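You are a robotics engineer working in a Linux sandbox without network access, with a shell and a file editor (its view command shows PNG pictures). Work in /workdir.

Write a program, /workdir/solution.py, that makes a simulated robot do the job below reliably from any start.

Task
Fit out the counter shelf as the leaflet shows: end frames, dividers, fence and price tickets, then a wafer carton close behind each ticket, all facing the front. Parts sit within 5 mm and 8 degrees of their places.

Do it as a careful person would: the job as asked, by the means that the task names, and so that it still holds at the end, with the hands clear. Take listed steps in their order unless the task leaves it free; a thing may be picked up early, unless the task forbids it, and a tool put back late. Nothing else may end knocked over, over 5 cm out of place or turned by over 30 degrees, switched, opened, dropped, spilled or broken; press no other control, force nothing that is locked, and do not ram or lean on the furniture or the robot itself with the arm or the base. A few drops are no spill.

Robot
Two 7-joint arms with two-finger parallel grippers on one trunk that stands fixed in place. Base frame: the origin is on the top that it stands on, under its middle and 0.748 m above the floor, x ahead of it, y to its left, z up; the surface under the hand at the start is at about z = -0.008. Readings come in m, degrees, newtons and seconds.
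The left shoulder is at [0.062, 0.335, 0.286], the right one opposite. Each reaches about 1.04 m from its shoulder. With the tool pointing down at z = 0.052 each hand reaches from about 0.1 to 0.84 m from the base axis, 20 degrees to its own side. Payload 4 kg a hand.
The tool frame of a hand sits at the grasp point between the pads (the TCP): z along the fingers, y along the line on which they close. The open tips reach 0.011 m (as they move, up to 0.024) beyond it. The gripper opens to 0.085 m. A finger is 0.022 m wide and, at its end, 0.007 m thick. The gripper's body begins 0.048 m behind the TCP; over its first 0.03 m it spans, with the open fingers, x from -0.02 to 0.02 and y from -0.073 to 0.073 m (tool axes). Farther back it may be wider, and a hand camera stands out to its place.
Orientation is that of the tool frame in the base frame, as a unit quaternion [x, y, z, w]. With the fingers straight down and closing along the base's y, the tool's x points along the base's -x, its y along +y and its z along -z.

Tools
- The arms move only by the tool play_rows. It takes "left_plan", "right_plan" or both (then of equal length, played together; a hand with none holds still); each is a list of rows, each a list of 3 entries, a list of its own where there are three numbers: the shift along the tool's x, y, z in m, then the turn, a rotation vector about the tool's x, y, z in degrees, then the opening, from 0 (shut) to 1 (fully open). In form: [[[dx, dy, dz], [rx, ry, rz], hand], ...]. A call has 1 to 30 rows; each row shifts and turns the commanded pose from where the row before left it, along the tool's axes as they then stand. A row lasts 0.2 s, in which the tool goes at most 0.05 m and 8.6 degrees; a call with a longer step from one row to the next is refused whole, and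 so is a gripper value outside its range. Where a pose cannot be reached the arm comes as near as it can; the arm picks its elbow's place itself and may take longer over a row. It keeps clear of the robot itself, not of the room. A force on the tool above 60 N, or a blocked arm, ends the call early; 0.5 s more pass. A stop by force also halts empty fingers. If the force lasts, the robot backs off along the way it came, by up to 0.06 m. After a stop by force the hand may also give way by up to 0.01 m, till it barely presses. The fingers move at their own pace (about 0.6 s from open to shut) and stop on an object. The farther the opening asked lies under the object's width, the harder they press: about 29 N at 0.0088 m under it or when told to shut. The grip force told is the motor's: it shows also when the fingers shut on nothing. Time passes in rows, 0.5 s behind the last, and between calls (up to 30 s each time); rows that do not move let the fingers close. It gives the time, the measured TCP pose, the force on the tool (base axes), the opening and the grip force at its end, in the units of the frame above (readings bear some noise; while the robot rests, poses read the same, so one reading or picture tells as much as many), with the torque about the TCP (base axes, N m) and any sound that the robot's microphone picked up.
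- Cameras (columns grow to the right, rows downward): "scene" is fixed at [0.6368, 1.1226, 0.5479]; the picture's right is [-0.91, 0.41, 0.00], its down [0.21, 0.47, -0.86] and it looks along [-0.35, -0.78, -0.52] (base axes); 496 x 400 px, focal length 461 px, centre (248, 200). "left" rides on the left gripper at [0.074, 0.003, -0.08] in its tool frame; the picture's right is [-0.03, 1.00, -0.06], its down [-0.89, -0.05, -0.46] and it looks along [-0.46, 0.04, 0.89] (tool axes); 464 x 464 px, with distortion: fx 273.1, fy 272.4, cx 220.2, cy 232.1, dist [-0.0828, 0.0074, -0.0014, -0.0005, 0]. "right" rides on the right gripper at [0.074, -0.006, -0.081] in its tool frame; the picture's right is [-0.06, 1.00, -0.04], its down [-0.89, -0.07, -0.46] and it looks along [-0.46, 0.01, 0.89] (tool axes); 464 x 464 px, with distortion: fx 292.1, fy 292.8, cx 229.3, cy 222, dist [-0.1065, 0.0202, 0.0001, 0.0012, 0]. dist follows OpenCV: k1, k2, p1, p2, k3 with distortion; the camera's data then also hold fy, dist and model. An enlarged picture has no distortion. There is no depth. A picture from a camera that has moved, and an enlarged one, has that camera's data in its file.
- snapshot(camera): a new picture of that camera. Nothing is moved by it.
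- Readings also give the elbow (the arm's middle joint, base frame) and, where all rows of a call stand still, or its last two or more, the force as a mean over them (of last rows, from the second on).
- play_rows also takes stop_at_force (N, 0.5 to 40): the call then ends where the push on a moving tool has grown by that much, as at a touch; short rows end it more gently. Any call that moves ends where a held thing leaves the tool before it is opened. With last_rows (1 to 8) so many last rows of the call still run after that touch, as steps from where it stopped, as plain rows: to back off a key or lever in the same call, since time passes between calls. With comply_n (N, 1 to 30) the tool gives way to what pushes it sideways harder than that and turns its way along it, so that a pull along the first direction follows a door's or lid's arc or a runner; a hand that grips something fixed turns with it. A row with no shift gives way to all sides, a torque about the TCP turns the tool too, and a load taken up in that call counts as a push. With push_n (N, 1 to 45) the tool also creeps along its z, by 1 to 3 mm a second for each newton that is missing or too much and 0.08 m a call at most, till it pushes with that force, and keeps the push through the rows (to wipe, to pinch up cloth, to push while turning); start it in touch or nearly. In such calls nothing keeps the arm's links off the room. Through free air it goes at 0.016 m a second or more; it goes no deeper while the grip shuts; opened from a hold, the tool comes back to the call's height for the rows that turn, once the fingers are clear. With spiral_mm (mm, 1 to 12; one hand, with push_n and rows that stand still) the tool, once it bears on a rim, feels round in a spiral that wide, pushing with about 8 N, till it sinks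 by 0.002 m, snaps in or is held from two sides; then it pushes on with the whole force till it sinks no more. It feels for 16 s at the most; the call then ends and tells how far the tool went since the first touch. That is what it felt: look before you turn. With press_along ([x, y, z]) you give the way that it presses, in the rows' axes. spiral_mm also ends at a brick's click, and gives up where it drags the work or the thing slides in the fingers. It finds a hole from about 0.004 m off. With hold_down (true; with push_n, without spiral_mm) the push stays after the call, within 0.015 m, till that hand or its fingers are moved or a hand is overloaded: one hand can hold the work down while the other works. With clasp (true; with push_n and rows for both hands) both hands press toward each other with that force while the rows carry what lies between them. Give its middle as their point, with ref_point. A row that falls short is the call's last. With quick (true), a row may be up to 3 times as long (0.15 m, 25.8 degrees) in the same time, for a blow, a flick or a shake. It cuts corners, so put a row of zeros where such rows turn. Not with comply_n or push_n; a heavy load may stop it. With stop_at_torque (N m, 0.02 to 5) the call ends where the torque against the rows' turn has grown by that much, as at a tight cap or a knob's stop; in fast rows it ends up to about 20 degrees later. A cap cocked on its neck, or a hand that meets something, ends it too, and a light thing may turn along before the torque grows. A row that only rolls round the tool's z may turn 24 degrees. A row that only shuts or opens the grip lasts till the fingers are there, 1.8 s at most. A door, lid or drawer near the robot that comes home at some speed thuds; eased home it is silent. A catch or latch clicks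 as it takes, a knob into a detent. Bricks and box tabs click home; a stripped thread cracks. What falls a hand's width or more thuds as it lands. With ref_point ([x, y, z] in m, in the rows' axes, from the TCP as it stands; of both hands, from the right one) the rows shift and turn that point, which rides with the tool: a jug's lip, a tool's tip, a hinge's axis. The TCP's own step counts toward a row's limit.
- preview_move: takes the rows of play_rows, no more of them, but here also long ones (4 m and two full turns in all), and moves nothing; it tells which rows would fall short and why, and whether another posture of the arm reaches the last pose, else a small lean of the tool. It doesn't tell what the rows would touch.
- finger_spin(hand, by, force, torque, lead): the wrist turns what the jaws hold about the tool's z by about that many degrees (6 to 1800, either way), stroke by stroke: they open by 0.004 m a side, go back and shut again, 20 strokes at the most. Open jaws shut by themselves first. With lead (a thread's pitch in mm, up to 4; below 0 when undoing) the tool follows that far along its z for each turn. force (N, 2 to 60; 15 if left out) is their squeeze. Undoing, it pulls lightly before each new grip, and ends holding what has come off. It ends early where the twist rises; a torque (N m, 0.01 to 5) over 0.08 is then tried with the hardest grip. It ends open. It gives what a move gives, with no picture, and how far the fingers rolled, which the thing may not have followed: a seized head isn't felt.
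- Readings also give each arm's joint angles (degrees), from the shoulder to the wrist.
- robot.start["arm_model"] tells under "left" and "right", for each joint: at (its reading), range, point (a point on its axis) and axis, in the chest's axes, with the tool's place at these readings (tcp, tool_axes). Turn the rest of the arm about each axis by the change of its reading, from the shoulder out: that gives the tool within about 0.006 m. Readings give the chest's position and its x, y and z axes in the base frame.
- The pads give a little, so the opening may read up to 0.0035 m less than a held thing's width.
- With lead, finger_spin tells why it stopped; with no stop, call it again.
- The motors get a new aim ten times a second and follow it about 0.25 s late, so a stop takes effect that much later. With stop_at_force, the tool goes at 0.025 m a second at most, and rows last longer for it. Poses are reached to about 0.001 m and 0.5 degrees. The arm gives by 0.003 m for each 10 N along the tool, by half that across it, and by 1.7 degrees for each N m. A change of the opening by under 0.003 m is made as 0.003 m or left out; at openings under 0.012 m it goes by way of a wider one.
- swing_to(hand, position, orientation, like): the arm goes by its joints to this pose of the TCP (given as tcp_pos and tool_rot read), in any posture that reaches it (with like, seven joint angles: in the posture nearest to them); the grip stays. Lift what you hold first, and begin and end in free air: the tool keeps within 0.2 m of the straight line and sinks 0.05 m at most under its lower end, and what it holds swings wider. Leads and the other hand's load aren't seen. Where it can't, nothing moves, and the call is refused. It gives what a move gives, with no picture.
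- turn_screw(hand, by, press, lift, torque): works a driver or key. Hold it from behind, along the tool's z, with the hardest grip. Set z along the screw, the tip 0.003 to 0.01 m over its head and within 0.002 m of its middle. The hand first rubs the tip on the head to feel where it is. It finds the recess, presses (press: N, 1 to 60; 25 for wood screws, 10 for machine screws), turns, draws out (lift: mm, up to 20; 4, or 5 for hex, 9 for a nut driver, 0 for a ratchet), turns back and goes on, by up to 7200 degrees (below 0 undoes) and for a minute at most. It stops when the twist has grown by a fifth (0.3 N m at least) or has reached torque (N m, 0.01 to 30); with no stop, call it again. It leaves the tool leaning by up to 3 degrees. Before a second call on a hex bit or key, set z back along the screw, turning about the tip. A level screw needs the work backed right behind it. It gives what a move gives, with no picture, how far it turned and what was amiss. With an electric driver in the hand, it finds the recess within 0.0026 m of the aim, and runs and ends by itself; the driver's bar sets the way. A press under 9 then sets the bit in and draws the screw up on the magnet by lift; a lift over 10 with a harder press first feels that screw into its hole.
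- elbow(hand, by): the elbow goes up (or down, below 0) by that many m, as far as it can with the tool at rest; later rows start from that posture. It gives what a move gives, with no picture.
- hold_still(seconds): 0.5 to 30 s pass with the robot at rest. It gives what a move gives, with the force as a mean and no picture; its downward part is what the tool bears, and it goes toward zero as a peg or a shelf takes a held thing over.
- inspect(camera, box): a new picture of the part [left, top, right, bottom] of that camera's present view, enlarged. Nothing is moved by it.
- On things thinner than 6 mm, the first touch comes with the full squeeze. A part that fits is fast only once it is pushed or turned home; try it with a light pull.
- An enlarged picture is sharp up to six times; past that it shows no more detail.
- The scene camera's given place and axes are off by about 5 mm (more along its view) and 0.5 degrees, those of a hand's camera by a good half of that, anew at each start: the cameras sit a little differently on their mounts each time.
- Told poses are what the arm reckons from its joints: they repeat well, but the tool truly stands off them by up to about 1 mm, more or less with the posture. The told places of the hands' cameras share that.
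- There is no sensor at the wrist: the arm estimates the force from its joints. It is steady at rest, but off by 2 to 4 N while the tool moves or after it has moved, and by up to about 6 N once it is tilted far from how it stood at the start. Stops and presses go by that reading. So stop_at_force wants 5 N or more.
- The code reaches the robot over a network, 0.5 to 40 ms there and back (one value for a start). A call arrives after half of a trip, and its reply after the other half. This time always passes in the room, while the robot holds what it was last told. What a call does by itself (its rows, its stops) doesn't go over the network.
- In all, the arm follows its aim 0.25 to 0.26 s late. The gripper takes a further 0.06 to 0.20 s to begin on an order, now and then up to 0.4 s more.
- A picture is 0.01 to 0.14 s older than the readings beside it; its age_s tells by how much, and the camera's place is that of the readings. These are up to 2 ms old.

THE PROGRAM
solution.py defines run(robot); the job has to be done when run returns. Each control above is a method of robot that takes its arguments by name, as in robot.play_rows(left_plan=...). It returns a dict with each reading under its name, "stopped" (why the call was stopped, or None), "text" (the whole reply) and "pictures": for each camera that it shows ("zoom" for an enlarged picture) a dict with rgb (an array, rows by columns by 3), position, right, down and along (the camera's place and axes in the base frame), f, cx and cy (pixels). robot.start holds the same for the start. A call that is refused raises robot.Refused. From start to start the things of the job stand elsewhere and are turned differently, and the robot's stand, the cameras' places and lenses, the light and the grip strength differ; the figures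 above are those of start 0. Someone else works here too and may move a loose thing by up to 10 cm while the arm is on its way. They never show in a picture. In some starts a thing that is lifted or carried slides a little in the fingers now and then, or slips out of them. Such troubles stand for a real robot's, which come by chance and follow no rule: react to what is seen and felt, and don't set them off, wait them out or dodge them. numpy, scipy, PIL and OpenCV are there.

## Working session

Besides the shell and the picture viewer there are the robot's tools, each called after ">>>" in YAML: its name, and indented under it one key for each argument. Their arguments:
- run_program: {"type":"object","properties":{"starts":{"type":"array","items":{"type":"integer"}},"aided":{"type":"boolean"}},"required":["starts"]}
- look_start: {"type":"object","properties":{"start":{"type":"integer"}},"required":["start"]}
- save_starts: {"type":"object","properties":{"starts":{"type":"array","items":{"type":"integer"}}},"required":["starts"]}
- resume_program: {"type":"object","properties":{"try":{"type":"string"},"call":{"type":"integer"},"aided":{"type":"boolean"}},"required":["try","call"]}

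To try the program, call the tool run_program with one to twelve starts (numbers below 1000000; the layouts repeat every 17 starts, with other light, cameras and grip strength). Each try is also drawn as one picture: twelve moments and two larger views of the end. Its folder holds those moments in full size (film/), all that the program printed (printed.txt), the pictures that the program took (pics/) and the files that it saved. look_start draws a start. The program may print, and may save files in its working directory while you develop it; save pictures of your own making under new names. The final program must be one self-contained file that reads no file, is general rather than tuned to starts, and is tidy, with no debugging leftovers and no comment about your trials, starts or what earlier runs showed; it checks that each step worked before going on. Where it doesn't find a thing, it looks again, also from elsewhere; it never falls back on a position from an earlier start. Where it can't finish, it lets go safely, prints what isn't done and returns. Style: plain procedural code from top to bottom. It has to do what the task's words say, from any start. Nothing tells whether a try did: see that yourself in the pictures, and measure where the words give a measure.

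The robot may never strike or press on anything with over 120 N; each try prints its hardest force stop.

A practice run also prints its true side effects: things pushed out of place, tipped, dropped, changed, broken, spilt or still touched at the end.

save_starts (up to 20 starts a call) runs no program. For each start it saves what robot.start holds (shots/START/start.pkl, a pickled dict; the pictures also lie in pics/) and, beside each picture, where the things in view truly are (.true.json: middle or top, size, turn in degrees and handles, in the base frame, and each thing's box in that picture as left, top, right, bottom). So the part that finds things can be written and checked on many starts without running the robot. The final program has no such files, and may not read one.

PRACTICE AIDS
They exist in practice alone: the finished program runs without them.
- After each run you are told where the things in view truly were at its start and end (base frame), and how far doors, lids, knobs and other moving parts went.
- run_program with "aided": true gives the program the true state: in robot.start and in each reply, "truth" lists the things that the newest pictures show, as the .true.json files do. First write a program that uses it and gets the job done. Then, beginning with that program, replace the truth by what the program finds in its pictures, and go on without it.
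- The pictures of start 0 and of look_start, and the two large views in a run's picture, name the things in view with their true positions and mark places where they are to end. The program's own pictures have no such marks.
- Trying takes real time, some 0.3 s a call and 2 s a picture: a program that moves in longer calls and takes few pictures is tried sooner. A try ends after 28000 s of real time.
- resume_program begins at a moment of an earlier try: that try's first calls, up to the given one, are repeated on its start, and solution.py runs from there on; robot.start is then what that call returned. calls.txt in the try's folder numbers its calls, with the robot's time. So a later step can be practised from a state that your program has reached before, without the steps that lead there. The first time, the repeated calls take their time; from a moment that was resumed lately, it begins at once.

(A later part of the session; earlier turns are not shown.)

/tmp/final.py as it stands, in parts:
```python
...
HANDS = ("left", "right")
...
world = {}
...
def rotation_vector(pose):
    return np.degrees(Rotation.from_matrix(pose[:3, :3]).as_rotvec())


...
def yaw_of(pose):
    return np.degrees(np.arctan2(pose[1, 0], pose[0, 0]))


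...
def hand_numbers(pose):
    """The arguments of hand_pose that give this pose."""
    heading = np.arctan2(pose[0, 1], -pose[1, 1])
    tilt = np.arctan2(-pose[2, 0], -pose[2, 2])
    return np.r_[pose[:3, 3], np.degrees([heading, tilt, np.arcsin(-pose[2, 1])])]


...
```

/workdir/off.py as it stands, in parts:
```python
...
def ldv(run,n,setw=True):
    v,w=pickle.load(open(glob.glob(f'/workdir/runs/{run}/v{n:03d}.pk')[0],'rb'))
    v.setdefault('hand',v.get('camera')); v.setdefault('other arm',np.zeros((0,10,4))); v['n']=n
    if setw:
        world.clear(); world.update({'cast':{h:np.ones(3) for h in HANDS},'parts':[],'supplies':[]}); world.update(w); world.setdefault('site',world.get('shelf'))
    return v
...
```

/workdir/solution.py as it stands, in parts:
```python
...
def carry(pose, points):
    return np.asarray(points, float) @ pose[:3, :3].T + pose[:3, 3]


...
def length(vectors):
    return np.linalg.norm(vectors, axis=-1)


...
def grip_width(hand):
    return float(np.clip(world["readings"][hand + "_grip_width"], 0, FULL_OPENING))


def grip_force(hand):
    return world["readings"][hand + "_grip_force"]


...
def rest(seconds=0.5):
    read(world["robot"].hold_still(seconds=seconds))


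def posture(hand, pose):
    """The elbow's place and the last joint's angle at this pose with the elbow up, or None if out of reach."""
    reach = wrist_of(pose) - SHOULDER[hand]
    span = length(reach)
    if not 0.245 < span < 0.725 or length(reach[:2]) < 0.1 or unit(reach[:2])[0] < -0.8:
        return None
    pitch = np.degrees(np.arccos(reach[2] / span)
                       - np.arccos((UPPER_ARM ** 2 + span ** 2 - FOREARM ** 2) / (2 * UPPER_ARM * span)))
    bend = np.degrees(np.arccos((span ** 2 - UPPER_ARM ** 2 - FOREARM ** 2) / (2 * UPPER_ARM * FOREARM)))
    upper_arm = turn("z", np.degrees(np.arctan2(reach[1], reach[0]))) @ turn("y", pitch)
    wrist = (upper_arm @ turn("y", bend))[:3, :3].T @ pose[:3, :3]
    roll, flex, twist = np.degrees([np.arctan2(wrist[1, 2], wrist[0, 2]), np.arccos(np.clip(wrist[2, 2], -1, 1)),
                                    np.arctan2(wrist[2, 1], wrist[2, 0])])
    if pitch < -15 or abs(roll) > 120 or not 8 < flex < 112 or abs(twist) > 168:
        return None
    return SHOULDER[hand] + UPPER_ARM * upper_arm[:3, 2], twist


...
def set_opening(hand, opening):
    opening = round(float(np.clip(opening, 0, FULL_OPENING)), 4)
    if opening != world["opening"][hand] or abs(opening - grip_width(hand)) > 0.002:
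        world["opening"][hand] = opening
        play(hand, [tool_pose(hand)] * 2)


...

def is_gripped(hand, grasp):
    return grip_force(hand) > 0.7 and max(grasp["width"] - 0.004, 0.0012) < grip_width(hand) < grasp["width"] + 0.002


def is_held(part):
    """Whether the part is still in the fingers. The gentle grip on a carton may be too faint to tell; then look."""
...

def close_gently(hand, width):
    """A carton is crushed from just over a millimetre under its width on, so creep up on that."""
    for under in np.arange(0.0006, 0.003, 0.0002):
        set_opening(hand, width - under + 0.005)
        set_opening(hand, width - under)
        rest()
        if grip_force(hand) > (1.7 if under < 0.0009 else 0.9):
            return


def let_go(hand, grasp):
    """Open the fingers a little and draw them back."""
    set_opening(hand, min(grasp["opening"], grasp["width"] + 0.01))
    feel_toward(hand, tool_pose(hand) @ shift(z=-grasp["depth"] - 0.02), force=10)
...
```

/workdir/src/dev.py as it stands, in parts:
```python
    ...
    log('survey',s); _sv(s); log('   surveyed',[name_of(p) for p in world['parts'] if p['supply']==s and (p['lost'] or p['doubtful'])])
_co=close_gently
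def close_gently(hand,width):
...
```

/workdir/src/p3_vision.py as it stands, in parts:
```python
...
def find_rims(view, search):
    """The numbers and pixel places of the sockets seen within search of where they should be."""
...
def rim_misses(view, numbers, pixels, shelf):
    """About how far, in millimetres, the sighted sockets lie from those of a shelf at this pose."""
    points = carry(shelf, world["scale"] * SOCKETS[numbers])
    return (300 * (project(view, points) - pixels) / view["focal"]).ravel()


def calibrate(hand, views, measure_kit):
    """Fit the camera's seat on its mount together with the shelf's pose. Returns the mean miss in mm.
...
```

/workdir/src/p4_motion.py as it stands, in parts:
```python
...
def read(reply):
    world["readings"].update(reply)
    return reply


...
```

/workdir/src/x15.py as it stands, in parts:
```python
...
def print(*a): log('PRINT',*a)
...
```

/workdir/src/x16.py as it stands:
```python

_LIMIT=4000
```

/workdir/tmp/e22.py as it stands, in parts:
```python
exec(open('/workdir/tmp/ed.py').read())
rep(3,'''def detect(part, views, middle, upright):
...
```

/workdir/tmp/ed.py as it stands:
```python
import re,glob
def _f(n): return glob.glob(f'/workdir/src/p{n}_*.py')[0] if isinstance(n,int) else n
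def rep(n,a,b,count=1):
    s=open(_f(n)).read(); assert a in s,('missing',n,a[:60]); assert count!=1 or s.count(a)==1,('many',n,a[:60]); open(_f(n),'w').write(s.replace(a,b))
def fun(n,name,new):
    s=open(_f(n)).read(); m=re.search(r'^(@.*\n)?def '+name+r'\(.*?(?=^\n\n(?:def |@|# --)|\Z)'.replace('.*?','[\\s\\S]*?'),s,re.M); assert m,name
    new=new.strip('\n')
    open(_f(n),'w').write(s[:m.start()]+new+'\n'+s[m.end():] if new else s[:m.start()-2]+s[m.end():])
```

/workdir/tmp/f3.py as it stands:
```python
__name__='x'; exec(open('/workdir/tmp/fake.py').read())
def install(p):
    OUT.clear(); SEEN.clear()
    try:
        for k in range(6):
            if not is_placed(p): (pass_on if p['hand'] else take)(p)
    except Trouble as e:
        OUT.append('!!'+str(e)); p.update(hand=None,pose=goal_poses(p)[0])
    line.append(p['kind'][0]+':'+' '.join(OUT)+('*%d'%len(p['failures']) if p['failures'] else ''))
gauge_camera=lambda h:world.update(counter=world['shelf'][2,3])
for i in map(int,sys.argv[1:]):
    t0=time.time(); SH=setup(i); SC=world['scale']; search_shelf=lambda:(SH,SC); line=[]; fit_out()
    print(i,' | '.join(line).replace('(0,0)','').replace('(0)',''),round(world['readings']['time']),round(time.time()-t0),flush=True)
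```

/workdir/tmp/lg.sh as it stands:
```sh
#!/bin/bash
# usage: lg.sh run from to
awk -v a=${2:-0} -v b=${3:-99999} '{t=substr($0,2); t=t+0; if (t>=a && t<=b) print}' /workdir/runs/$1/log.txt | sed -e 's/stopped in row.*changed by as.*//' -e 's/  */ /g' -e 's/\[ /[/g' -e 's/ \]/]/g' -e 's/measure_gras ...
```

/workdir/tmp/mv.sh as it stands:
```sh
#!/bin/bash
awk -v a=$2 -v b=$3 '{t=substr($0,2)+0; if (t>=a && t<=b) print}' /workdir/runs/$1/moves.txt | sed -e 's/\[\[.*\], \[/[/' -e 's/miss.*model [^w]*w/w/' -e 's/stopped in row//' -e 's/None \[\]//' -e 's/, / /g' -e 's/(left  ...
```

```bash
cd /workdir; for r in 3027 3031 3035; do t=$(grep "come along" runs/036_start$r/log.txt | sed 's/^\[\([0-9.]*\).*/\1/'); echo == $r $t; bash tmp/lg.sh 036_start$r $(echo "$t-20"|bc 2>/dev/null || python3 -c "print($t-20)") $t | cut -c1-130; bash tmp/mv.sh 036_start$r $(python3 -c "print($t-18)") $t | sed 's/\[[-0-9. ]*\]\] *//' ; done; bash tmp/lg.sh 036_start3034 0 9999 | awk '/set_down green carton/{f=1} f' | grep -v "drift\|review" | cut -c1-140 | head -70
```

```text
== 3027 515.7
[506.9 v94] closed in 9.6 s, under 1.0, read 0.5, F 1.7
[515.7 v94] PRINT The green carton: it does not come along.
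[515.7 v94] examine green carton 
[498.4 v94] r w 0.036 0.1 F [-0.8 0.6 0.8] 
[499.5 v94] r w 0.0315 1.3 F [-0.6 0.6 0.9] 
[501.6 v94] r w 0.0369 0.0 F [-0.8 0.5 0.7] 
[502.7 v94] r w 0.0321 0.1 F [-0.7 0.5 0.9] 
[504.8 v94] r w 0.036 0.1 F [-0.9 -0.1 0.1] 
[505.9 v94] r w 0.0315 1.6 F [-0.8 -0.1 0.0] 
[507.6 v94] r [w 0.0315 1.3 F [-0.9 -0.2 0.1] 
[509.6 v94] r [w 0.0315 0.6 F [-1.0 -0.1 -1.0] 
[511.5 v94] r [w 0.0315 1.5 F [-0.9 -0.5 -0.3] 
[512.6 v94] r w 0.0417 0.1 F [-0.8 -0.4 0.5] 
[515.7 v94] r [w 0.0417 0.1 F [0.2 0.1 -1.3] 
== 3031 993.1
[985.2 v174] closed in 9.5 s, under 1.0, read -0.1, F 1.0
[988.9 v174] stop left take short [-0.8 0.3 -26.9] F [-0.1, -1.5, 1.8] 
[993.1 v174] PRINT The green carton: it does not come along.
[993.1 v174] examine green carton 
[975.7 v174] l [w 0.0504 0.1 F [0.4 0.4 2.1] 
[976.8 v174] l w 0.0364 0.1 F [0.4 0.0 2.3] 
[977.9 v174] l w 0.0321 0.2 F [0.4 -0.2 2.5] 
[980.0 v174] l w 0.036 0.1 F [0.3 -0.1 2.4] 
[981.1 v174] l w 0.0316 1.1 F [0.4 0.0 2.5] 
[983.1 v174] l w 0.0364 0.1 F [0.3 -0.1 2.3] 
[984.2 v174] l w 0.0321 0.5 F [0.4 -0.2 2.3] 
[985.9 v174] l [w 0.0321 0.7 F [0.4 -0.3 2.3] 
[987.9 v174] l [w 0.0316 0.2 F [1.7 0.9 0.8] 
[988.9 v174] l [w 0.0316 0.6 F [-0.1 -1.5 1.8]  2 : the force on the tool changed by as m
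[990.0 v174] l w 0.0416 0.0 F [0.0 -1.7 0.2] 
[993.1 v174] l [w 0.0416 0.1 F [0.8 1.2 -0.4] 
== 3035 863.4
[854.2 v170] closed in 9.7 s, under 1.0, read 0.2, F 1.5
[863.4 v170] PRINT The yellow carton: it does not come along.
[863.4 v170] examine yellow carton 
[845.6 v170] l w 0.034 0.1 F [-1.2 -0.9 1.3] 
[846.8 v170] l w 0.0292 1.3 F [-1.2 -1.2 1.6] 
[848.9 v170] l w 0.034 0.0 F [-1.2 -1.2 1.4] 
[850.0 v170] l w 0.0288 2.5 F [-1.2 -1.3 1.5] 
[852.1 v170] l w 0.034 0.1 F [-1.2 -1.2 1.3] 
[853.2 v170] l w 0.0292 0.9 F [-1.1 -1.3 1.4] 
[854.9 v170] l [w 0.0292 0.8 F [-1.0 -1.3 1.4] 
[857.0 v170] l [w 0.0292 0.5 F [-1.1 -1.4 -2.9] 
[859.1 v170] l [w 0.0292 0.5 F [0.4 -0.5 1.0] 
[860.2 v170] l w 0.0393 0.0 F [0.2 -0.8 0.8] 
[863.4 v170] l [w 0.0393 0.1 F [-1.5 0.1 -0.6] 
[357.3 v71] set_down green carton right [116. 67. 30.]
[369.0 v73] fit mg m 0.69 s 0.42 [-2. 0.9 6.3] [0.7 -0. 0.1] 
[374.9 v77] fit mg m 0.70 s 0.39 [0.2 0.1 0.2] [0.1 0.2 -0.1] 
[376.2 v79] fit mg m 0.81 s 0.30 [0.1 0.1 4.1] [0.1 0.1 0.1] 
[376.2 v79] rim [-0.1 0.3 6.4] [-0. 0.1 -0.1]
[379.1 v81] fit mg m 0.79 s 0.30 [-0.1 0.1 1.2] [-0. 0. -0.] 
[379.1 v81] rim [-0.7 -0.7 2.4] [0. -0. 0.2]
[382.1 v83] fit mg m 0.80 s 0.30 [0.4 -0.1 -0.3] [0. -0.1 0.1] 
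[383.8 v83] stop right lower short [0.3 -0.1 -3.5] F [0.8, 0.0, 2.2] 
[383.8 v85] fit mg m 0.81 s 0.28 [-0.2 0.2 3.5] [-0.1 0.3 0.] 
[383.8 v85] rim [0. 0.1 6.9] [0.1 0.1 0.2]
[386.6 v87] fit mg m 0.81 s 0.29 [-0.3 -0. 0.] [0. 0.1 0.] 
[387.9 v89] fit mg m 0.86 s 0.26 [1. 0.1 4.3] [-0.1 -0.1 -0.] 
[387.9 v89] rim [0.2 -0. 6.1] [0.1 0.1 0.1]
[435.1 v95] PRINT The green carton: it does not go in.
[435.1 v95] set_down green carton right [116. 67. 30.]
[455.7 v97] fit mg m 0.78 s 0.31 [6.1 0.5 3.6] [-0.1 0.4 -0.1] 
[461.5 v101] fit mg m 0.80 s 0.28 [0.1 0. 1.4] [-0. -0.3 -0.] 
[462.5 v103] fit mg m 0.79 s 0.28 [-0. -0. 0.3] [-0. 0. -0.] 
[466.8 v107] fit fs:set_down m 0.58 s 0.85 [-4. -5.5 0.7] [0. 0. -0.3] 
[466.8 v107] examine green carton 
[487.3 v110] fit examine m 0.90 s 1.00 [-4.4 -1.4 2.8] [0.1 -0.3 -0.1] 
[487.3 v110] fit fs:examine m 0.90 s 1.00 [-0.3 0. 2.4] [-0. -0. 0.] 
[487.3 v110] take red carton 
[503.0 v111] fit take m 0.90 s 1.00 [0.5 1. 1.2] [0. -0. 0.2] 
[513.5 v111] closed in 6.6 s, under 0.8, read 0.5, F 2.1
[516.1 v111] took left [-139. 10. 0.] depth 0.028 w 0.0292/0.0297 2.1
[516.1 v111] set_down red carton left [-39. 67. 30.]
[533.8 v113] fit mg m 0.93 s 0.41 [-0.8 -0.9 1.1] [-0.6 0.2 -0.1] 
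[539.5 v117] fit mg m 0.92 s 0.24 [0.1 0.2 -0.3] [0.1 -0.4 0.1] 
[540.9 v119] fit mg m 0.98 s 0.23 [0.7 -0. 1.5] [0. -0.1 0.] 
[545.4 v123] fit fs:set_down m 0.86 s 0.75 [-0.4 1.5 1.9] [-0. 0. 0.2] 
[545.4 v123] slide 0.09
[568.0 v123] slid 0.0908
[568.0 v123] survey insert
[597.5 v129] surveyed []
[597.5 v129] take purple ticket 
[612.1 v130] fit take m 1.00 s 1.00 [-0. -1.1 0.] [0. 0. -0.2] 
[619.8 v130] took right [-138. -0. -1.] depth 0.017 w 0.0027/0.0030 24.1
[619.8 v130] set_down purple ticket right [116. -53. 8.]
[637.5 v131] fit mg m 0.91 s 0.59 [-3.3 0.3 3.3] [0.1 -0.1 0.] 
[641.2 v133] stop right lower short [0.3 -0.4 -27.] F [0.5, 0.1, 0.5] 
[641.2 v134] fit mg m 0.92 s 0.56 [0.6 0.1 0.5] [0.2 -1.2 0.] 
[641.2 v134] rim [1.2 -0. 27.5] [0.4 -1.4 0.2]
[644.9 v134] stop right lower short [-0.1 -0.5 -27.9] F [-0.7, 1.2, -0.1] 
[644.9 v135] fit mg m 0.97 s 0.57 [0.2 0.2 -0.4] [0.1 -0.7 0.1] 
[644.9 v135] rim [0.2 -0.4 27.5] [-0.3 -0.8 -0.1]
[647.8 v135] stop right lower short [0.3 0.7 -28.1] F [0.1, 0.7, 1.7] 
[647.8 v136] fit mg m 0.97 s 0.57 [-0.2 0.2 -0.3] [0.2 -0.2 0.1] 
[647.8 v136] rim [0.2 0.7 27.9] [0.3 0.3 0.5]
[651.1 v136] stop right lower short [0. -0.2 -27.5] F [0.2, 0.3, 1.3] 
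[651.1 v137] fit mg m 0.97 s 0.57 [0.3 0. 0.2] [0.1 0.1 -0.] 
[651.1 v137] rim [0.2 -0.1 27.7] [0.1 0. 0.]
[654.3 v137] stop right lower short [-0. 0.3 -27.9] F [0.7, 0.7, 2.9] 
[654.3 v138] fit mg m 0.94 s 0.57 [-0.3 -0. -0.5] [0. -0.1 -0.] 
[654.3 v138] rim [-0.2 0.3 27.4] [0.1 -0. -0.]
[658.7 v138] stop right lower short [-0.8 -0.2 -3.7] F [1.3, -1.0, 2.5] 
[658.7 v139] fit mg m 0.89 s 0.26 [0.1 0. 0.4] [0. 0. -0.] 
[662.5 v143] fit fs:set_down m 0.67 s 0.85 [-2.7 0.2 0.7] [1.5 0.1 0.] 
[662.5 v143] take green ticket 
[678.1 v144] fit take m 0.90 s 1.00 [2.2 1.1 0.5] [0.6 0.1 -0.1] 
[685.6 v144] took left [-138. 10. -1.] depth 0.017 w 0.0027/0.0030 23.6
[685.6 v144] set_down green ticket left [39. -53. 8.]
[701.7 v145] fit mg m 0.91 s 0.79 [-3.1 -0.4 2.] [-0.1 0.4 0.1] 
[706.1 v147] stop left lower short [-0.1 -1.2 -2.9] F [1.6, -1.3, -1.1] 
[706.1 v148] fit mg m 0.86 s 0.44 [0.1 0.1 -1.3] [0. -0. -0.1] 
[709.9 v152] fit fs:set_down m 0.90 s 0.85 [-0.7 -0.6 2.9] [-3. 0. -0.3] 
[709.9 v152] take red ticket 
[724.9 v153] fit take m 1.00 s 1.00 [1.1 1. 0.1] [-0.4 -0.1 0.1] 
[732.4 v153] took left [-138. 0. -0.] depth 0.017 w 0.0027/0.0030 23.8
```

```bash
cd /workdir; bash tmp/lg.sh 036_start3034 0 360 | cut -c1-120 | head -60; cat > tmp/q6.py <<'E'
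exec(open('/workdir/off.py').read())
for r in sorted(glob.glob('/workdir/runs/036*')):
    r=r.split('/')[-1]; v=ldv(r,30)
    print(r,round(world['scale'],4),world['shelf'][:3,3],[((1000*world['mount error'][h][:3,3]).round(1),rotation_vector(world['mount error'][h]).round(2)) for h in HANDS])
E
python3 tmp/q6.py | sed 's/array//g'
```

```text
[53.3 v13] survey insert
[77.9 v19] surveyed []
[77.9 v19] survey block
[110.4 v25] surveyed []
[110.4 v25] take end frame 
[138.4 v26] fit take m 0.93 s 0.98 [-0.5 1.3 -0.4] [1.1 0. 0.1] 
[146.7 v26] took left [37. 0. 0.] depth 0.028 w 0.0035/0.0040 24.1
[146.7 v26] set_down end frame left [-154. 49. 30.]
[159.3 v27] fit mg m 0.98 s 0.88 [-0.3 0.6 -0.9] [0.8 0.2 -0.] 
[159.3 v29] drift [5, 9] (([1.3, 0.6]), 0.01)
[163.2 v30] fit mg m 1.00 s 0.83 [0.1 -0.1 0.3] [0. 0.2 -0.1] 
[163.2 v32] drift [4, 7] (([1.3, 0.3]), 0.07)
[168.1 v34] fit fs:set_down m 0.92 s 0.96 [0.3 0.5 1.3] [0.1 -0. -0.2] 
[168.1 v34] take end frame 
[180.3 v35] fit take m 0.99 s 0.98 [-1.8 1. 0.] [1.2 0.1 0.1] 
[188.4 v35] took left [37. 0. 0.] depth 0.028 w 0.0035/0.0040 24.8
[188.4 v35] set_down end frame left [154. 49. 30.]
[200.0 v36] fit mg m 0.94 s 0.81 [1.4 0.4 -0.8] [0.3 -0.3 0.] 
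[200.0 v38] drift [3, 8] (([-0.2, -0.2]), 0.13)
[204.0 v38] stop left lower short [0.4 -0.1 -2.7] F [1.4, 1.0, 0.6] 
[204.0 v39] fit mg m 1.00 s 0.66 [0.6 0.4 -0.9] [0.3 0.2 -0.1] 
[204.0 v41] drift [1, 6] (([-0.6, 0.1]), 0.1)
[208.2 v43] fit fs:set_down m 0.92 s 0.74 [0.5 -2.9 1.6] [5.3 0.1 0.1] 
[208.2 v43] take divider 
[219.6 v44] fit take m 0.94 s 0.97 [-1.6 -0.8 -0.4] [-1.3 -0.1 0.2] 
[228.1 v44] took left [37. -0. 0.] depth 0.028 w 0.0035/0.0040 24.3
[228.1 v44] set_down divider left [-77. 49. 30.]
[239.9 v45] fit mg m 0.98 s 0.78 [2. -0.2 -1.1] [-0.3 0.1 -0.1] 
[239.9 v47] drift [4, 7] (([1. , 0.1]), -0.2)
[243.7 v48] fit mg m 0.93 s 0.71 [-0.3 -0.1 -0.2] [-0. -0.1 -0.] 
[243.7 v50] drift [0, 6] (([0.2, 0.2]), 0.01)
[248.7 v52] fit fs:set_down m 0.83 s 0.94 [-0.3 2.9 0.6] [0. 0.1 -0.4] 
[248.7 v52] take divider 
[260.7 v53] fit take m 0.97 s 0.98 [2.1 1. 0.1] [1.2 -0.1 0.1] 
[268.8 v53] took left [38. -0. 0.] depth 0.028 w 0.0035/0.0040 24.4
[268.8 v53] set_down divider left [0. 49. 30.]
[280.7 v54] fit mg m 0.82 s 0.80 [-2.6 0.7 -3.5] [0.1 0.3 -0.2] 
[280.7 v56] drift [5, 8] (([1. , -0.4]), -0.09)
[284.9 v57] fit mg m 0.97 s 0.69 [0.2 0.2 1.5] [0.1 -0.1 -0.1] 
[284.9 v59] drift [1, 7] (([-0.2, -0.1]), 0.06)
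[289.5 v61] fit fs:set_down m 0.97 s 0.95 [0.3 0.1 2.2] [2.5 -0.2 -0.1] 
[289.5 v61] take divider 
[301.2 v62] fit take m 0.95 s 0.97 [-2.8 -0.3 0.] [-0.6 0.1 0.2] 
[309.2 v62] took left [37. -1. -0.] depth 0.028 w 0.0035/0.0040 24.2
[309.2 v62] set_down divider left [77. 49. 30.]
[320.8 v63] fit mg m 0.90 s 0.76 [2.1 -0.5 -0.4] [0.2 -0.6 -0.] 
[320.8 v65] drift [1, 6] (([-0. , 0.1]), -0.02)
[324.8 v65] stop left lower short [0. 0.6 -1.7] F [0.5, 1.7, 1.2] 
[324.8 v66] fit mg m 0.95 s 0.68 [0.3 0.1 0.1] [-0.1 -0.1 -0.1] 
[324.8 v68] drift [1, 3] (([-0.8, -0.9]), 0.46)
[329.0 v70] fit fs:set_down m 0.81 s 0.93 [-0.1 2.2 0.4] [-1.4 0.1 -0.6] 
[329.0 v70] take green carton 
[343.9 v71] fit take m 1.00 s 1.00 [0.4 -0.1 -0.1] [0. -0. -0.] 
[354.5 v71] closed in 6.4 s, under 0.8, read 0.5, F 2.0
[357.3 v71] took right [41. 0. 0.] depth 0.028 w 0.0292/0.0297 2.1
[357.3 v71] set_down green carton right [116. 67. 30.]
036_start3024 1.0109 [ 0.2891  0.3648 -0.0032] [(([-1.4, -0.9,  0.3]), ([0.24, 0.09, 0.15])), (([ 0.7, -1.8, -3.6]), ([-0.01, -0.26,  0.14]))]
036_start3025 1.0186 [ 0.2733  0.359  -0.0024] [(([-1. ,  2.4, -0.6]), ([ 0.14,  0.4 , -0.17])), (([-2.1,  0.1, -2. ]), ([-0.11, -0.1 , -0.18]))]
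036_start3026 0.965 [ 0.2969  0.3262 -0.009 ] [(([ 1.7, -1.7, -1.5]), ([-0.33, -0.19,  0.19])), (([-1.4, -2.2, -7.7]), ([ 0.12, -0.03,  0.05]))]
036_start3027 1.0671 [ 0.3239  0.3496 -0.0012] [(([-0.8, -2.2,  0.1]), ([-0.13,  0.09,  0.05])), (([ 1.1, -0.5,  3. ]), ([-0.22, -0.15,  0.22]))]
036_start3028 0.947 [ 0.3681  0.3762 -0.0048] [(([-6.3, -0.2, -0.7]), ([ 0.27, -0.1 , -0.26])), (([-0.3, -0.6, -3.6]), ([ 0.41, -0.03,  0.07]))]
036_start3029 1.0054 [ 0.315   0.3578 -0.0086] [(([ 1.2, -1.7,  1. ]), ([ 0.04,  0.2 , -0.05])), (([-1.2, -0.2,  4.1]), ([0.03, 0.2 , 0.17]))]
036_start3030 0.9887 [ 0.382   0.4086 -0.0061] [(([ 1.2,  2.8, -3.1]), ([ 0.22, -0.11,  0.09])), (([-4.3, -2.1, -2. ]), ([ 0.2 ,  0.03, -0.06]))]
036_start3031 1.0651 [ 0.3467  0.3768 -0.0069] [(([-0. , -1. , -4.9]), ([ 0.1 ,  0.1 , -0.06])), (([0.5, 1.2, 1.1]), ([-0.39, -0.2 , -0.01]))]
036_start3032 1.0343 [ 0.3377  0.3916 -0.0097] [(([-3.8, -0. ,  0.1]), ([ 0.17, -0.07, -0.  ])), (([-1.5, -0.3, -3.7]), ([-0.03,  0.25, -0.01]))]
036_start3033 0.9916 [ 0.3589  0.2958 -0.0062] [(([ 4.4, -2.7,  3.3]), ([ 0.22,  0.13, -0.06])), (([-2.7, -1.1,  2.3]), ([-0.17, -0.12, -0.01]))]
036_start3034 0.9884 [ 0.3447  0.3783 -0.007 ] [(([-0.1,  1.8,  1.5]), ([ 0.02, -0.37,  0.4 ])), (([-0.4,  0.1, -5.4]), ([ 0.19,  0.01, -0.1 ]))]
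036_start3035 0.9805 [ 0.3484  0.3908 -0.0067] [(([-2.2,  2. ,  0.3]), ([-0.07,  0.18, -0.16])), (([-1.2, -1.4, -0.6]), ([ 0.1 ,  0.32, -0.06]))]
```

```bash
cd /workdir; cat > tmp/q7.py <<'E'
exec(open('/workdir/off.py').read())
r=sys.argv[1]
ldv(r,30); W=dict(world)
for n in list(range(3,14))+list(map(int,sys.argv[2:])):
    v=ldv(r,n,False)
    nu,px=find_rims(v,0.007)
    if len(nu):
        m=rim_misses(v,nu,px,world['shelf']).reshape(-1,2)
        print(n,v['hand'],'zoom' if v['dist'] is None else 'full',hand_numbers(v['hands'][HANDS.index(v['hand'])][0]).round(2),len(nu),np.median(m,0).round(2),m.std(0).round(2))
E
python3 tmp/q7.py 036_start3034 27 28 29 36 37 38 54 55 56 63 64 72 74 75 76 78 90 91 92 93 94 95 131 132 133 145 146 147
```

```text
3 left zoom [  0.31   0.35   0.31 149.73   0.08  -0.14] 11 [ 1.3  -1.78] [0.14 0.09]
4 left zoom [  0.43   0.31   0.29 150.34  -0.17  -0.19] 12 [ 1.62 -1.43] [0.31 0.14]
5 left zoom [ 0.27  0.26  0.21 60.    0.26  0.02] 5 [-0.47 -2.1 ] [0.25 0.07]
6 left zoom [ 0.44  0.43  0.21 60.    0.31 -0.08] 6 [-1.69 -3.06] [0.22 0.1 ]
7 left zoom [  0.49   0.43   0.35  60.05  14.7  -14.78] 11 [-1.35 -1.21] [0.26 0.24]
8 left zoom [  0.31   0.39   0.29 -30.27  -0.33   0.09] 11 [-2.    1.36] [0.7  0.53]
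9 right zoom [  0.34   0.22   0.28 119.74  -0.35   0.07] 7 [0.04 0.04] [0.03 0.05]
10 right zoom [ 0.26  0.26  0.2  30.27  0.17 -0.19] 5 [-0.14  0.03] [0.03 0.03]
11 right zoom [ 0.28  0.28  0.21 29.8  -0.14  0.08] 4 [0.19 0.04] [0.02 0.01]
12 right zoom [  0.35   0.32   0.37  30.07 -15.04  29.8 ] 11 [-0.14 -0.09] [0.05 0.05]
13 right zoom [  0.3    0.3    0.29 -59.95  15.19  -0.13] 8 [0.14 0.08] [0.07 0.05]
27 right zoom [  0.42   0.28   0.26 179.94  15.17 -15.19] 3 [0.41 0.12] [0.08 0.03]
28 left full [  0.49   0.44   0.16 -47.9   -0.1    0.05] 5 [-4.51  1.15] [1.23 0.74]
29 right full [  0.42   0.28   0.26 179.94  15.17 -15.19] 9 [0.77 0.32] [0.28 0.11]
36 right zoom [  0.11   0.13   0.26 149.87  15.22 -14.78] 6 [-0.14 -0.42] [0.03 0.05]
37 left full [  0.28   0.23   0.16 -47.8   -0.14  -0.31] 3 [-0.06 -1.92] [0.41 0.03]
38 right full [  0.11   0.13   0.26 149.87  15.22 -14.78] 8 [-0.15 -0.26] [0.09 0.14]
54 right zoom [  0.3    0.17   0.24 179.86  15.16 -14.63] 4 [-0.12 -0.29] [0.1  0.05]
55 left full [  0.38   0.34   0.12 -47.65   0.26   0.01] 5 [-4.67 -2.06] [1.04 0.61]
56 right full [  0.3    0.17   0.24 179.86  15.16 -14.63] 8 [-0.03 -0.13] [0.2  0.09]
63 right zoom [  0.24   0.12   0.24 179.91  14.94 -15.19] 5 [-0.06 -0.29] [0.05 0.05]
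64 left full [  0.32   0.29   0.13 -47.65   0.07  -0.41] 1 [-2.71 -2.12] [0. 0.]
72 left zoom [  0.2    0.41   0.3   60.15  14.74 -15.04] 1 [-3.11 -0.8 ] [0. 0.]
74 left full [  0.2    0.41   0.3   60.15  14.74 -15.04] 3 [-3.19 -0.71] [0.49 0.08]
75 right full [ 0.3   0.25  0.23 41.84 -0.   -0.  ] 3 [0.07 0.29] [0.02 0.04]
90 left full [   0.44    0.38    0.35 -149.87   -0.06    0.22] 4 [1.74 0.34] [0.14 0.34]
91 left zoom [  0.34   0.47   0.31 179.66   0.11  -0.11] 6 [ 2.01 -1.83] [0.32 0.07]
92 left full [  0.31   0.41   0.32 -89.86 -15.19  15.16] 5 [0.1  1.18] [0.35 0.32]
93 left zoom [   0.44    0.27    0.41 -120.11   -0.09  -15.04] 1 [0.96 0.18] [0. 0.]
94 left full [  0.5    0.38   0.31 -90.08 -14.78   0.01] 4 [0.3  0.48] [0.12 0.3 ]
95 left full [  0.34   0.48   0.31   0.08 -14.93  -0.24] 5 [-2.22  0.18] [0.29 0.24]
131 left zoom [  0.12   0.5    0.22  59.84  14.89 -14.95] 1 [-4.29 -0.04] [0. 0.]
132 left full [  0.12   0.5    0.22  59.84  14.89 -14.95] 2 [-4.8   0.25] [0.67 0.26]
133 right full [ 0.22  0.34  0.11 41.84 -0.11 -0.04] 2 [-1.  -0.2] [0.21 0.24]
146 left full [ 0.28  0.39  0.11 41.84  9.76  0.17] 2 [-3.89 -4.09] [0.53 0.03]
147 right full [ 0.36  0.23  0.22  0.34 15.14 14.88] 1 [ 0.41 -0.03] [0. 0.]
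```

```bash
cd /workdir; cat > tmp/q8.py <<'E'
exec(open('/workdir/off.py').read())
r=sys.argv[1]
def show(ns):
    print('shelf',world['shelf'][:3,3],round(yaw_of(world['shelf']),2),round(world['scale'],4),[((1000*world['mount error'][h][:3,3]).round(1),rotation_vector(world['mount error'][h]).round(2)) for h in HANDS])
    for n in ns:
        v=ldv(r,n,False)
        nu,px=find_rims(v,0.007)
        m=rim_misses(v,nu,px,world['shelf']).reshape(-1,2)
        print(n,v['hand'],len(nu),np.median(m,0).round(2),m.std(0).round(2))
ldv(r,8); show(range(3,9))
ldv(r,9); show(range(3,9))
views=[ldv(r,n) for n in range(4,9)]
print(calibrate('left',views,True)); show(range(3,9))
print(calibrate('left',views,True)); show(range(3,9))
E
python3 tmp/q8.py 036_start3034 | sed 's/array//g'; head -30 runs/036_start3034/calls.txt | tr '\n' ';'
```

```text
shelf [0.3427 0.3794 0.    ] -137.46 0.9717 [(([0., 0., 0.]), ([0., 0., 0.])), (([0., 0., 0.]), ([0., 0., 0.]))]
3 left 11 [ 0.09 -0.43] [0.43 0.14]
4 left 12 [ 0.97 -1.97] [0.25 0.17]
5 left 5 [-3.65 -0.22] [0.19 0.13]
6 left 5 [-8.55  3.31] [0.57 0.52]
7 left 11 [-5.15  1.98] [0.76 0.86]
8 left 12 [-3.47  6.91] [1.59 1.59]
shelf [ 0.3448  0.3763 -0.0055] -137.9 0.9884 [(([-0.1,  1.8,  1.5]), ([ 0.02, -0.37,  0.4 ])), (([0., 0., 0.]), ([0., 0., 0.]))]
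3 left 11 [-0.07 -0.45] [0.14 0.08]
4 left 12 [-0.04 -0.08] [0.09 0.08]
5 left 5 [0.88 0.24] [0.11 0.11]
6 left 6 [-0.29 -0.66] [0.02 0.06]
7 left 11 [-0.18  0.32] [0.05 0.08]
8 left 11 [-0.1  -0.01] [0.04 0.09]
0.028063092533628337
shelf [ 0.3448  0.3763 -0.0055] -137.9 0.9884 [(([-0.1,  1.8,  1.5]), ([ 0.02, -0.37,  0.4 ])), (([0., 0., 0.]), ([0., 0., 0.]))]
3 left 11 [-0.07 -0.45] [0.14 0.08]
4 left 12 [-0.04 -0.08] [0.09 0.08]
5 left 5 [0.88 0.24] [0.11 0.11]
6 left 6 [-0.29 -0.66] [0.02 0.06]
7 left 11 [-0.18  0.32] [0.05 0.08]
8 left 11 [-0.1  -0.01] [0.04 0.1 ]
0.027254386077717022
shelf [ 0.3448  0.3763 -0.0055] -137.91 0.9884 [(([-0.1,  1.8,  1.5]), ([ 0.01, -0.38,  0.4 ])), (([0., 0., 0.]), ([0., 0., 0.]))]
3 left 11 [-0.06 -0.45] [0.14 0.08]
4 left 12 [-0.04 -0.08] [0.1  0.08]
5 left 5 [0.88 0.24] [0.1  0.11]
6 left 6 [-0.28 -0.65] [0.02 0.05]
7 left 11 [-0.18  0.33] [0.05 0.08]
8 left 11 [-0.1  -0.01] [0.04 0.1 ]
1 0.0 s snapshot;2 0.1 s snapshot;3 0.1 s preview_move;4 4.8 s play_rows;5 6.5 s swing_to;6 6.7 s preview_move;7 9.0 s play_rows;8 10.0 s hold_still;9 10.0 s inspect;10 10.2 s preview_move;11 12.0 s play_rows;12 13.0 s hold_still;13 13.0 s inspect;14 13.1 s preview_move;15 16.6 s play_rows;16 17.6 s hold_still;17 17.6 s inspect;18 17.8 s preview_move;19 20.1 s play_rows;20 21.1 s hold_still;21 21.1 s inspect;22 21.2 s preview_move;23 23.1 s play_rows;24 24.1 s hold_still;25 24.1 s inspect;26 24.3 s preview_move;27 28.2 s play_rows;28 29.2 s hold_still;29 29.2 s inspect;30 30.7 s preview_move;
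```

```bash
cd /workdir; cat > tmp/q9.py <<'E'
exec(open('/workdir/off.py').read())
rows=[];seen=set();diffs=[]
for d in sorted(glob.glob('/workdir/runs/0[23][0-9]_*'))[::-1]:
    r=d.split('/')[-1]; s=r.split('start')[1]
    if s in seen or not os.path.exists(d+'/v015.pk') or '[50, 50, 120, 30, 1e4]' not in open(d+'/solution.py').read(): continue
    try:
        v=ldv(r,9); A=world['shelf']; sc=world['scale']; assert v['hand']=='right'
        v2=ldv(r,15); B=world['shelf']
    except Exception as e: continue
    seen.add(s)
    diffs.append(1000*(B-A)[:3,3])
    t=[t for t in (v['truth'] or []) if t['name']=='counter shelf']
    if not t: continue
    c=np.array(t[0]['centre']); m=np.array([0,0.032,0.078])*sc
    rows.append(np.r_[1000*(carry(A,m)-c),1000*(carry(B,m)-c)])
rows=np.array(rows); diffs=np.array(diffs); print(len(rows),len(diffs))
print('mean',rows.mean(0).round(2),'std',rows.std(0).round(2),'max',np.abs(rows-rows.mean(0)).max(0).round(1))
h=(rows[:,:3]+rows[:,3:])/2; print('half',h.std(0).round(2),np.abs(h-h.mean(0)).max(0).round(1))
print(diffs.std(0).round(2),np.sort(length(diffs))[-8:].round(1))
E
python3 tmp/q9.py; cat tmp/chk3.py | cut -c1-200 | tail -30
```

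```text
70 94
mean [-0.06  0.05  0.25  0.06  0.05  0.14] std [0.67 0.56 0.89 0.54 0.58 0.67] max [1.8 1.5 2.3 1.4 2.3 1.6]
half [0.52 0.46 0.74] [1.5 1.6 1.9]
[0.62 0.65 0.56] [1.7 1.7 1.7 1.9 2.  2.5 2.6 2.9]
np.set_printoptions(precision=1,suppress=True,linewidth=150)
src=open('tmp/chk.py').read(); D=src.split("'''")[1]
rows=[]
for l in D.split('\n'):
    v=list(map(float,l.split())); rows.append((str(int(v[0])),complex(v[1],v[2]),v[3],np.array(v[4::2])+1j*np.array(v[5::2])))
names=['wire fence']+['tall end frame']*2+['low wire divider']*3+['red price','raspberry','yellow price','honey','green price','pandan','purple price','taro']
scales={}
for r in sorted(glob.glob('runs/02[5-9]*')+glob.glob('runs/03[01]*')):
    try: e=pickle.load(open(r+'/end.pk','rb'))
    except Exception: continue
    scales.setdefault(int(r[14:])%17,[]).append(e['scale'])
    T=glob.glob(r+'/endtruth.pk') and pickle.load(open(r+'/endtruth.pk','rb'))
    if not T or int(r[14:])>1000: continue
    T=list(T); P=[]
    try:
        for n in names: t=next(t for t in T if t['name'].startswith(n)); T.remove(t); P.append(1000*complex(*t['centre'][:2]))
        sh=next(t for t in T if t['name']=='counter shelf')
    except StopIteration: continue
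    rows.append((r[14:],1000*complex(*sh['centre'][:2]),sh['yaw'],np.array(P)))
E=[];F=[]
lanes=np.array([-117,-39,39,117.])
for n,s,yaw,P in rows:
    sc=np.median(scales[int(n)%17])
    a=np.r_[lanes-54j,-24j,32j]*sc; b=np.r_[P[6::2],P[0],s]
    R=np.sum((b-b.mean())*np.conj(a-a.mean())); R/=abs(R); L=(P-s)/R+32j*sc
    e=L[7::2]-(lanes+2.5j)*sc
    fr=np.abs(np.abs(L[1:3].real)+1j*L[1:3].imag-(156+50j)*sc)
    if abs(e).max()<10: E.append(e); F.append(fr.max())
    if len(n)==4: print(n,e,'frames',fr)
E=np.array(E); print(len(E),'mean',E.mean(0),'sd x',E.real.std(0),'sd y',E.imag.std(0),'max',np.abs(E).max(0),max(F))
```

```bash
cd /workdir; cat > tmp/e23.py <<'E'
exec(open('/workdir/tmp/ed.py').read())
fun(7,'close_gently','''
def close_gently(hand, width):
    """A carton is crushed from just over a millimetre under its width on, so creep up on that.

    The jaws now and then stop a little short; near that limit each opening is therefore tried twice.
    """
    for millimetres in (0.6, 0.8, 1.0, 1.0, 1.1, 1.1, *np.arange(1.2, 3, 0.2)):
        opening = width - millimetres / 1000
        set_opening(hand, opening + 0.005)
        set_opening(hand, opening)
        if grip_force(hand) > 0.7 and steady_grip_force(hand) > (1.6 if millimetres < 1 else 1.35):
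            return
''')
fun(7,'is_gripped','''
def is_gripped(hand, grasp):
    return (max(grasp["width"] - 0.004, 0.0012) < grip_width(hand) < grasp["width"] + 0.002
            and (grip_force(hand) > 0.7 or steady_grip_force(hand) > 0.7))
''')
rep(4,'''def posture(hand, pose):''','''def steady_grip_force(hand):
    """The mean of a few readings, since one alone is too noisy for a gentle grip."""
    forces = [grip_force(hand)]
    for _ in range(3):
        rest()
        forces.append(grip_force(hand))
    return np.mean(forces)


def posture(hand, pose):''')
E
python3 tmp/e23.py; grep -n "is_gripped" src/p*.py | cut -c1-150; head -5 tmp/chk.py | cut -c1-200; head -3 tmp/chk3.py; cat src/p[0-9]_*.py src/dev.py src/x16.py > solution.py; python3 -c "import ast;ast.parse(open('solution.py').read())"; timeout 400 python3 tmp/f3.py 3 | cut -c1-400
```

```text
src/p7_job.py:5:def is_gripped(hand, grasp):
src/p7_job.py:12:    return is_gripped(part["hand"], part["grip"]) or (part["kind"] == "carton" and measure_grasp(part, own_view(part)))
src/p7_job.py:129:    if not is_gripped(hand, grasp):
src/p7_job.py:141:        if feel_toward(hand, shift(z=0.028) @ tool_pose(hand), force=15) > 0.002 or not is_gripped(hand, grasp):
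src/p7_job.py:369:            troubles += not part["hand"] or is_gripped(part["hand"], part["grip"])
src/p7_job.py:417:    if is_gripped("right", grasp):
import numpy as np,sys
# start; shelf x y yaw; fence; 2 frames; 3 dividers; then ticket, carton for red, yellow, green, purple (mm)
D='''3012 342 341 -122 295 371 439 461 274 197 316 264 358 331 398 397 331 487 379 457 290 420 340 390 249 353 297 322 207 286 256 256
3013 397 380 -153 372 430 266 294 542 434 405 364 474 399 336 330 462 508 487 457 394 474 419 423 324 438 351 388 256 404 281 355
3014 372 354 -131 328 394 275 215 495 465 386 341 442 404 331 278 386 508 432 468 331 445 378 406 275 384 322 343 220 321 268 281
import numpy as np,pickle,glob
np.set_printoptions(precision=1,suppress=True,linewidth=150)
src=open('tmp/chk.py').read(); D=src.split("'''")[1]
3 e:L>-156 | e:L>156 | d:L>-78 | d:L>0 | d:L>78 | c:WR>117 | c:WL>-117 | t:R>117 | t:R(-10)>39 | t:L(-10)>-117 | t:L(20)>-39 | f:L>0 | c:L>-117 | c:L>-39 | c:L>39 | c:L>117 708 106
```

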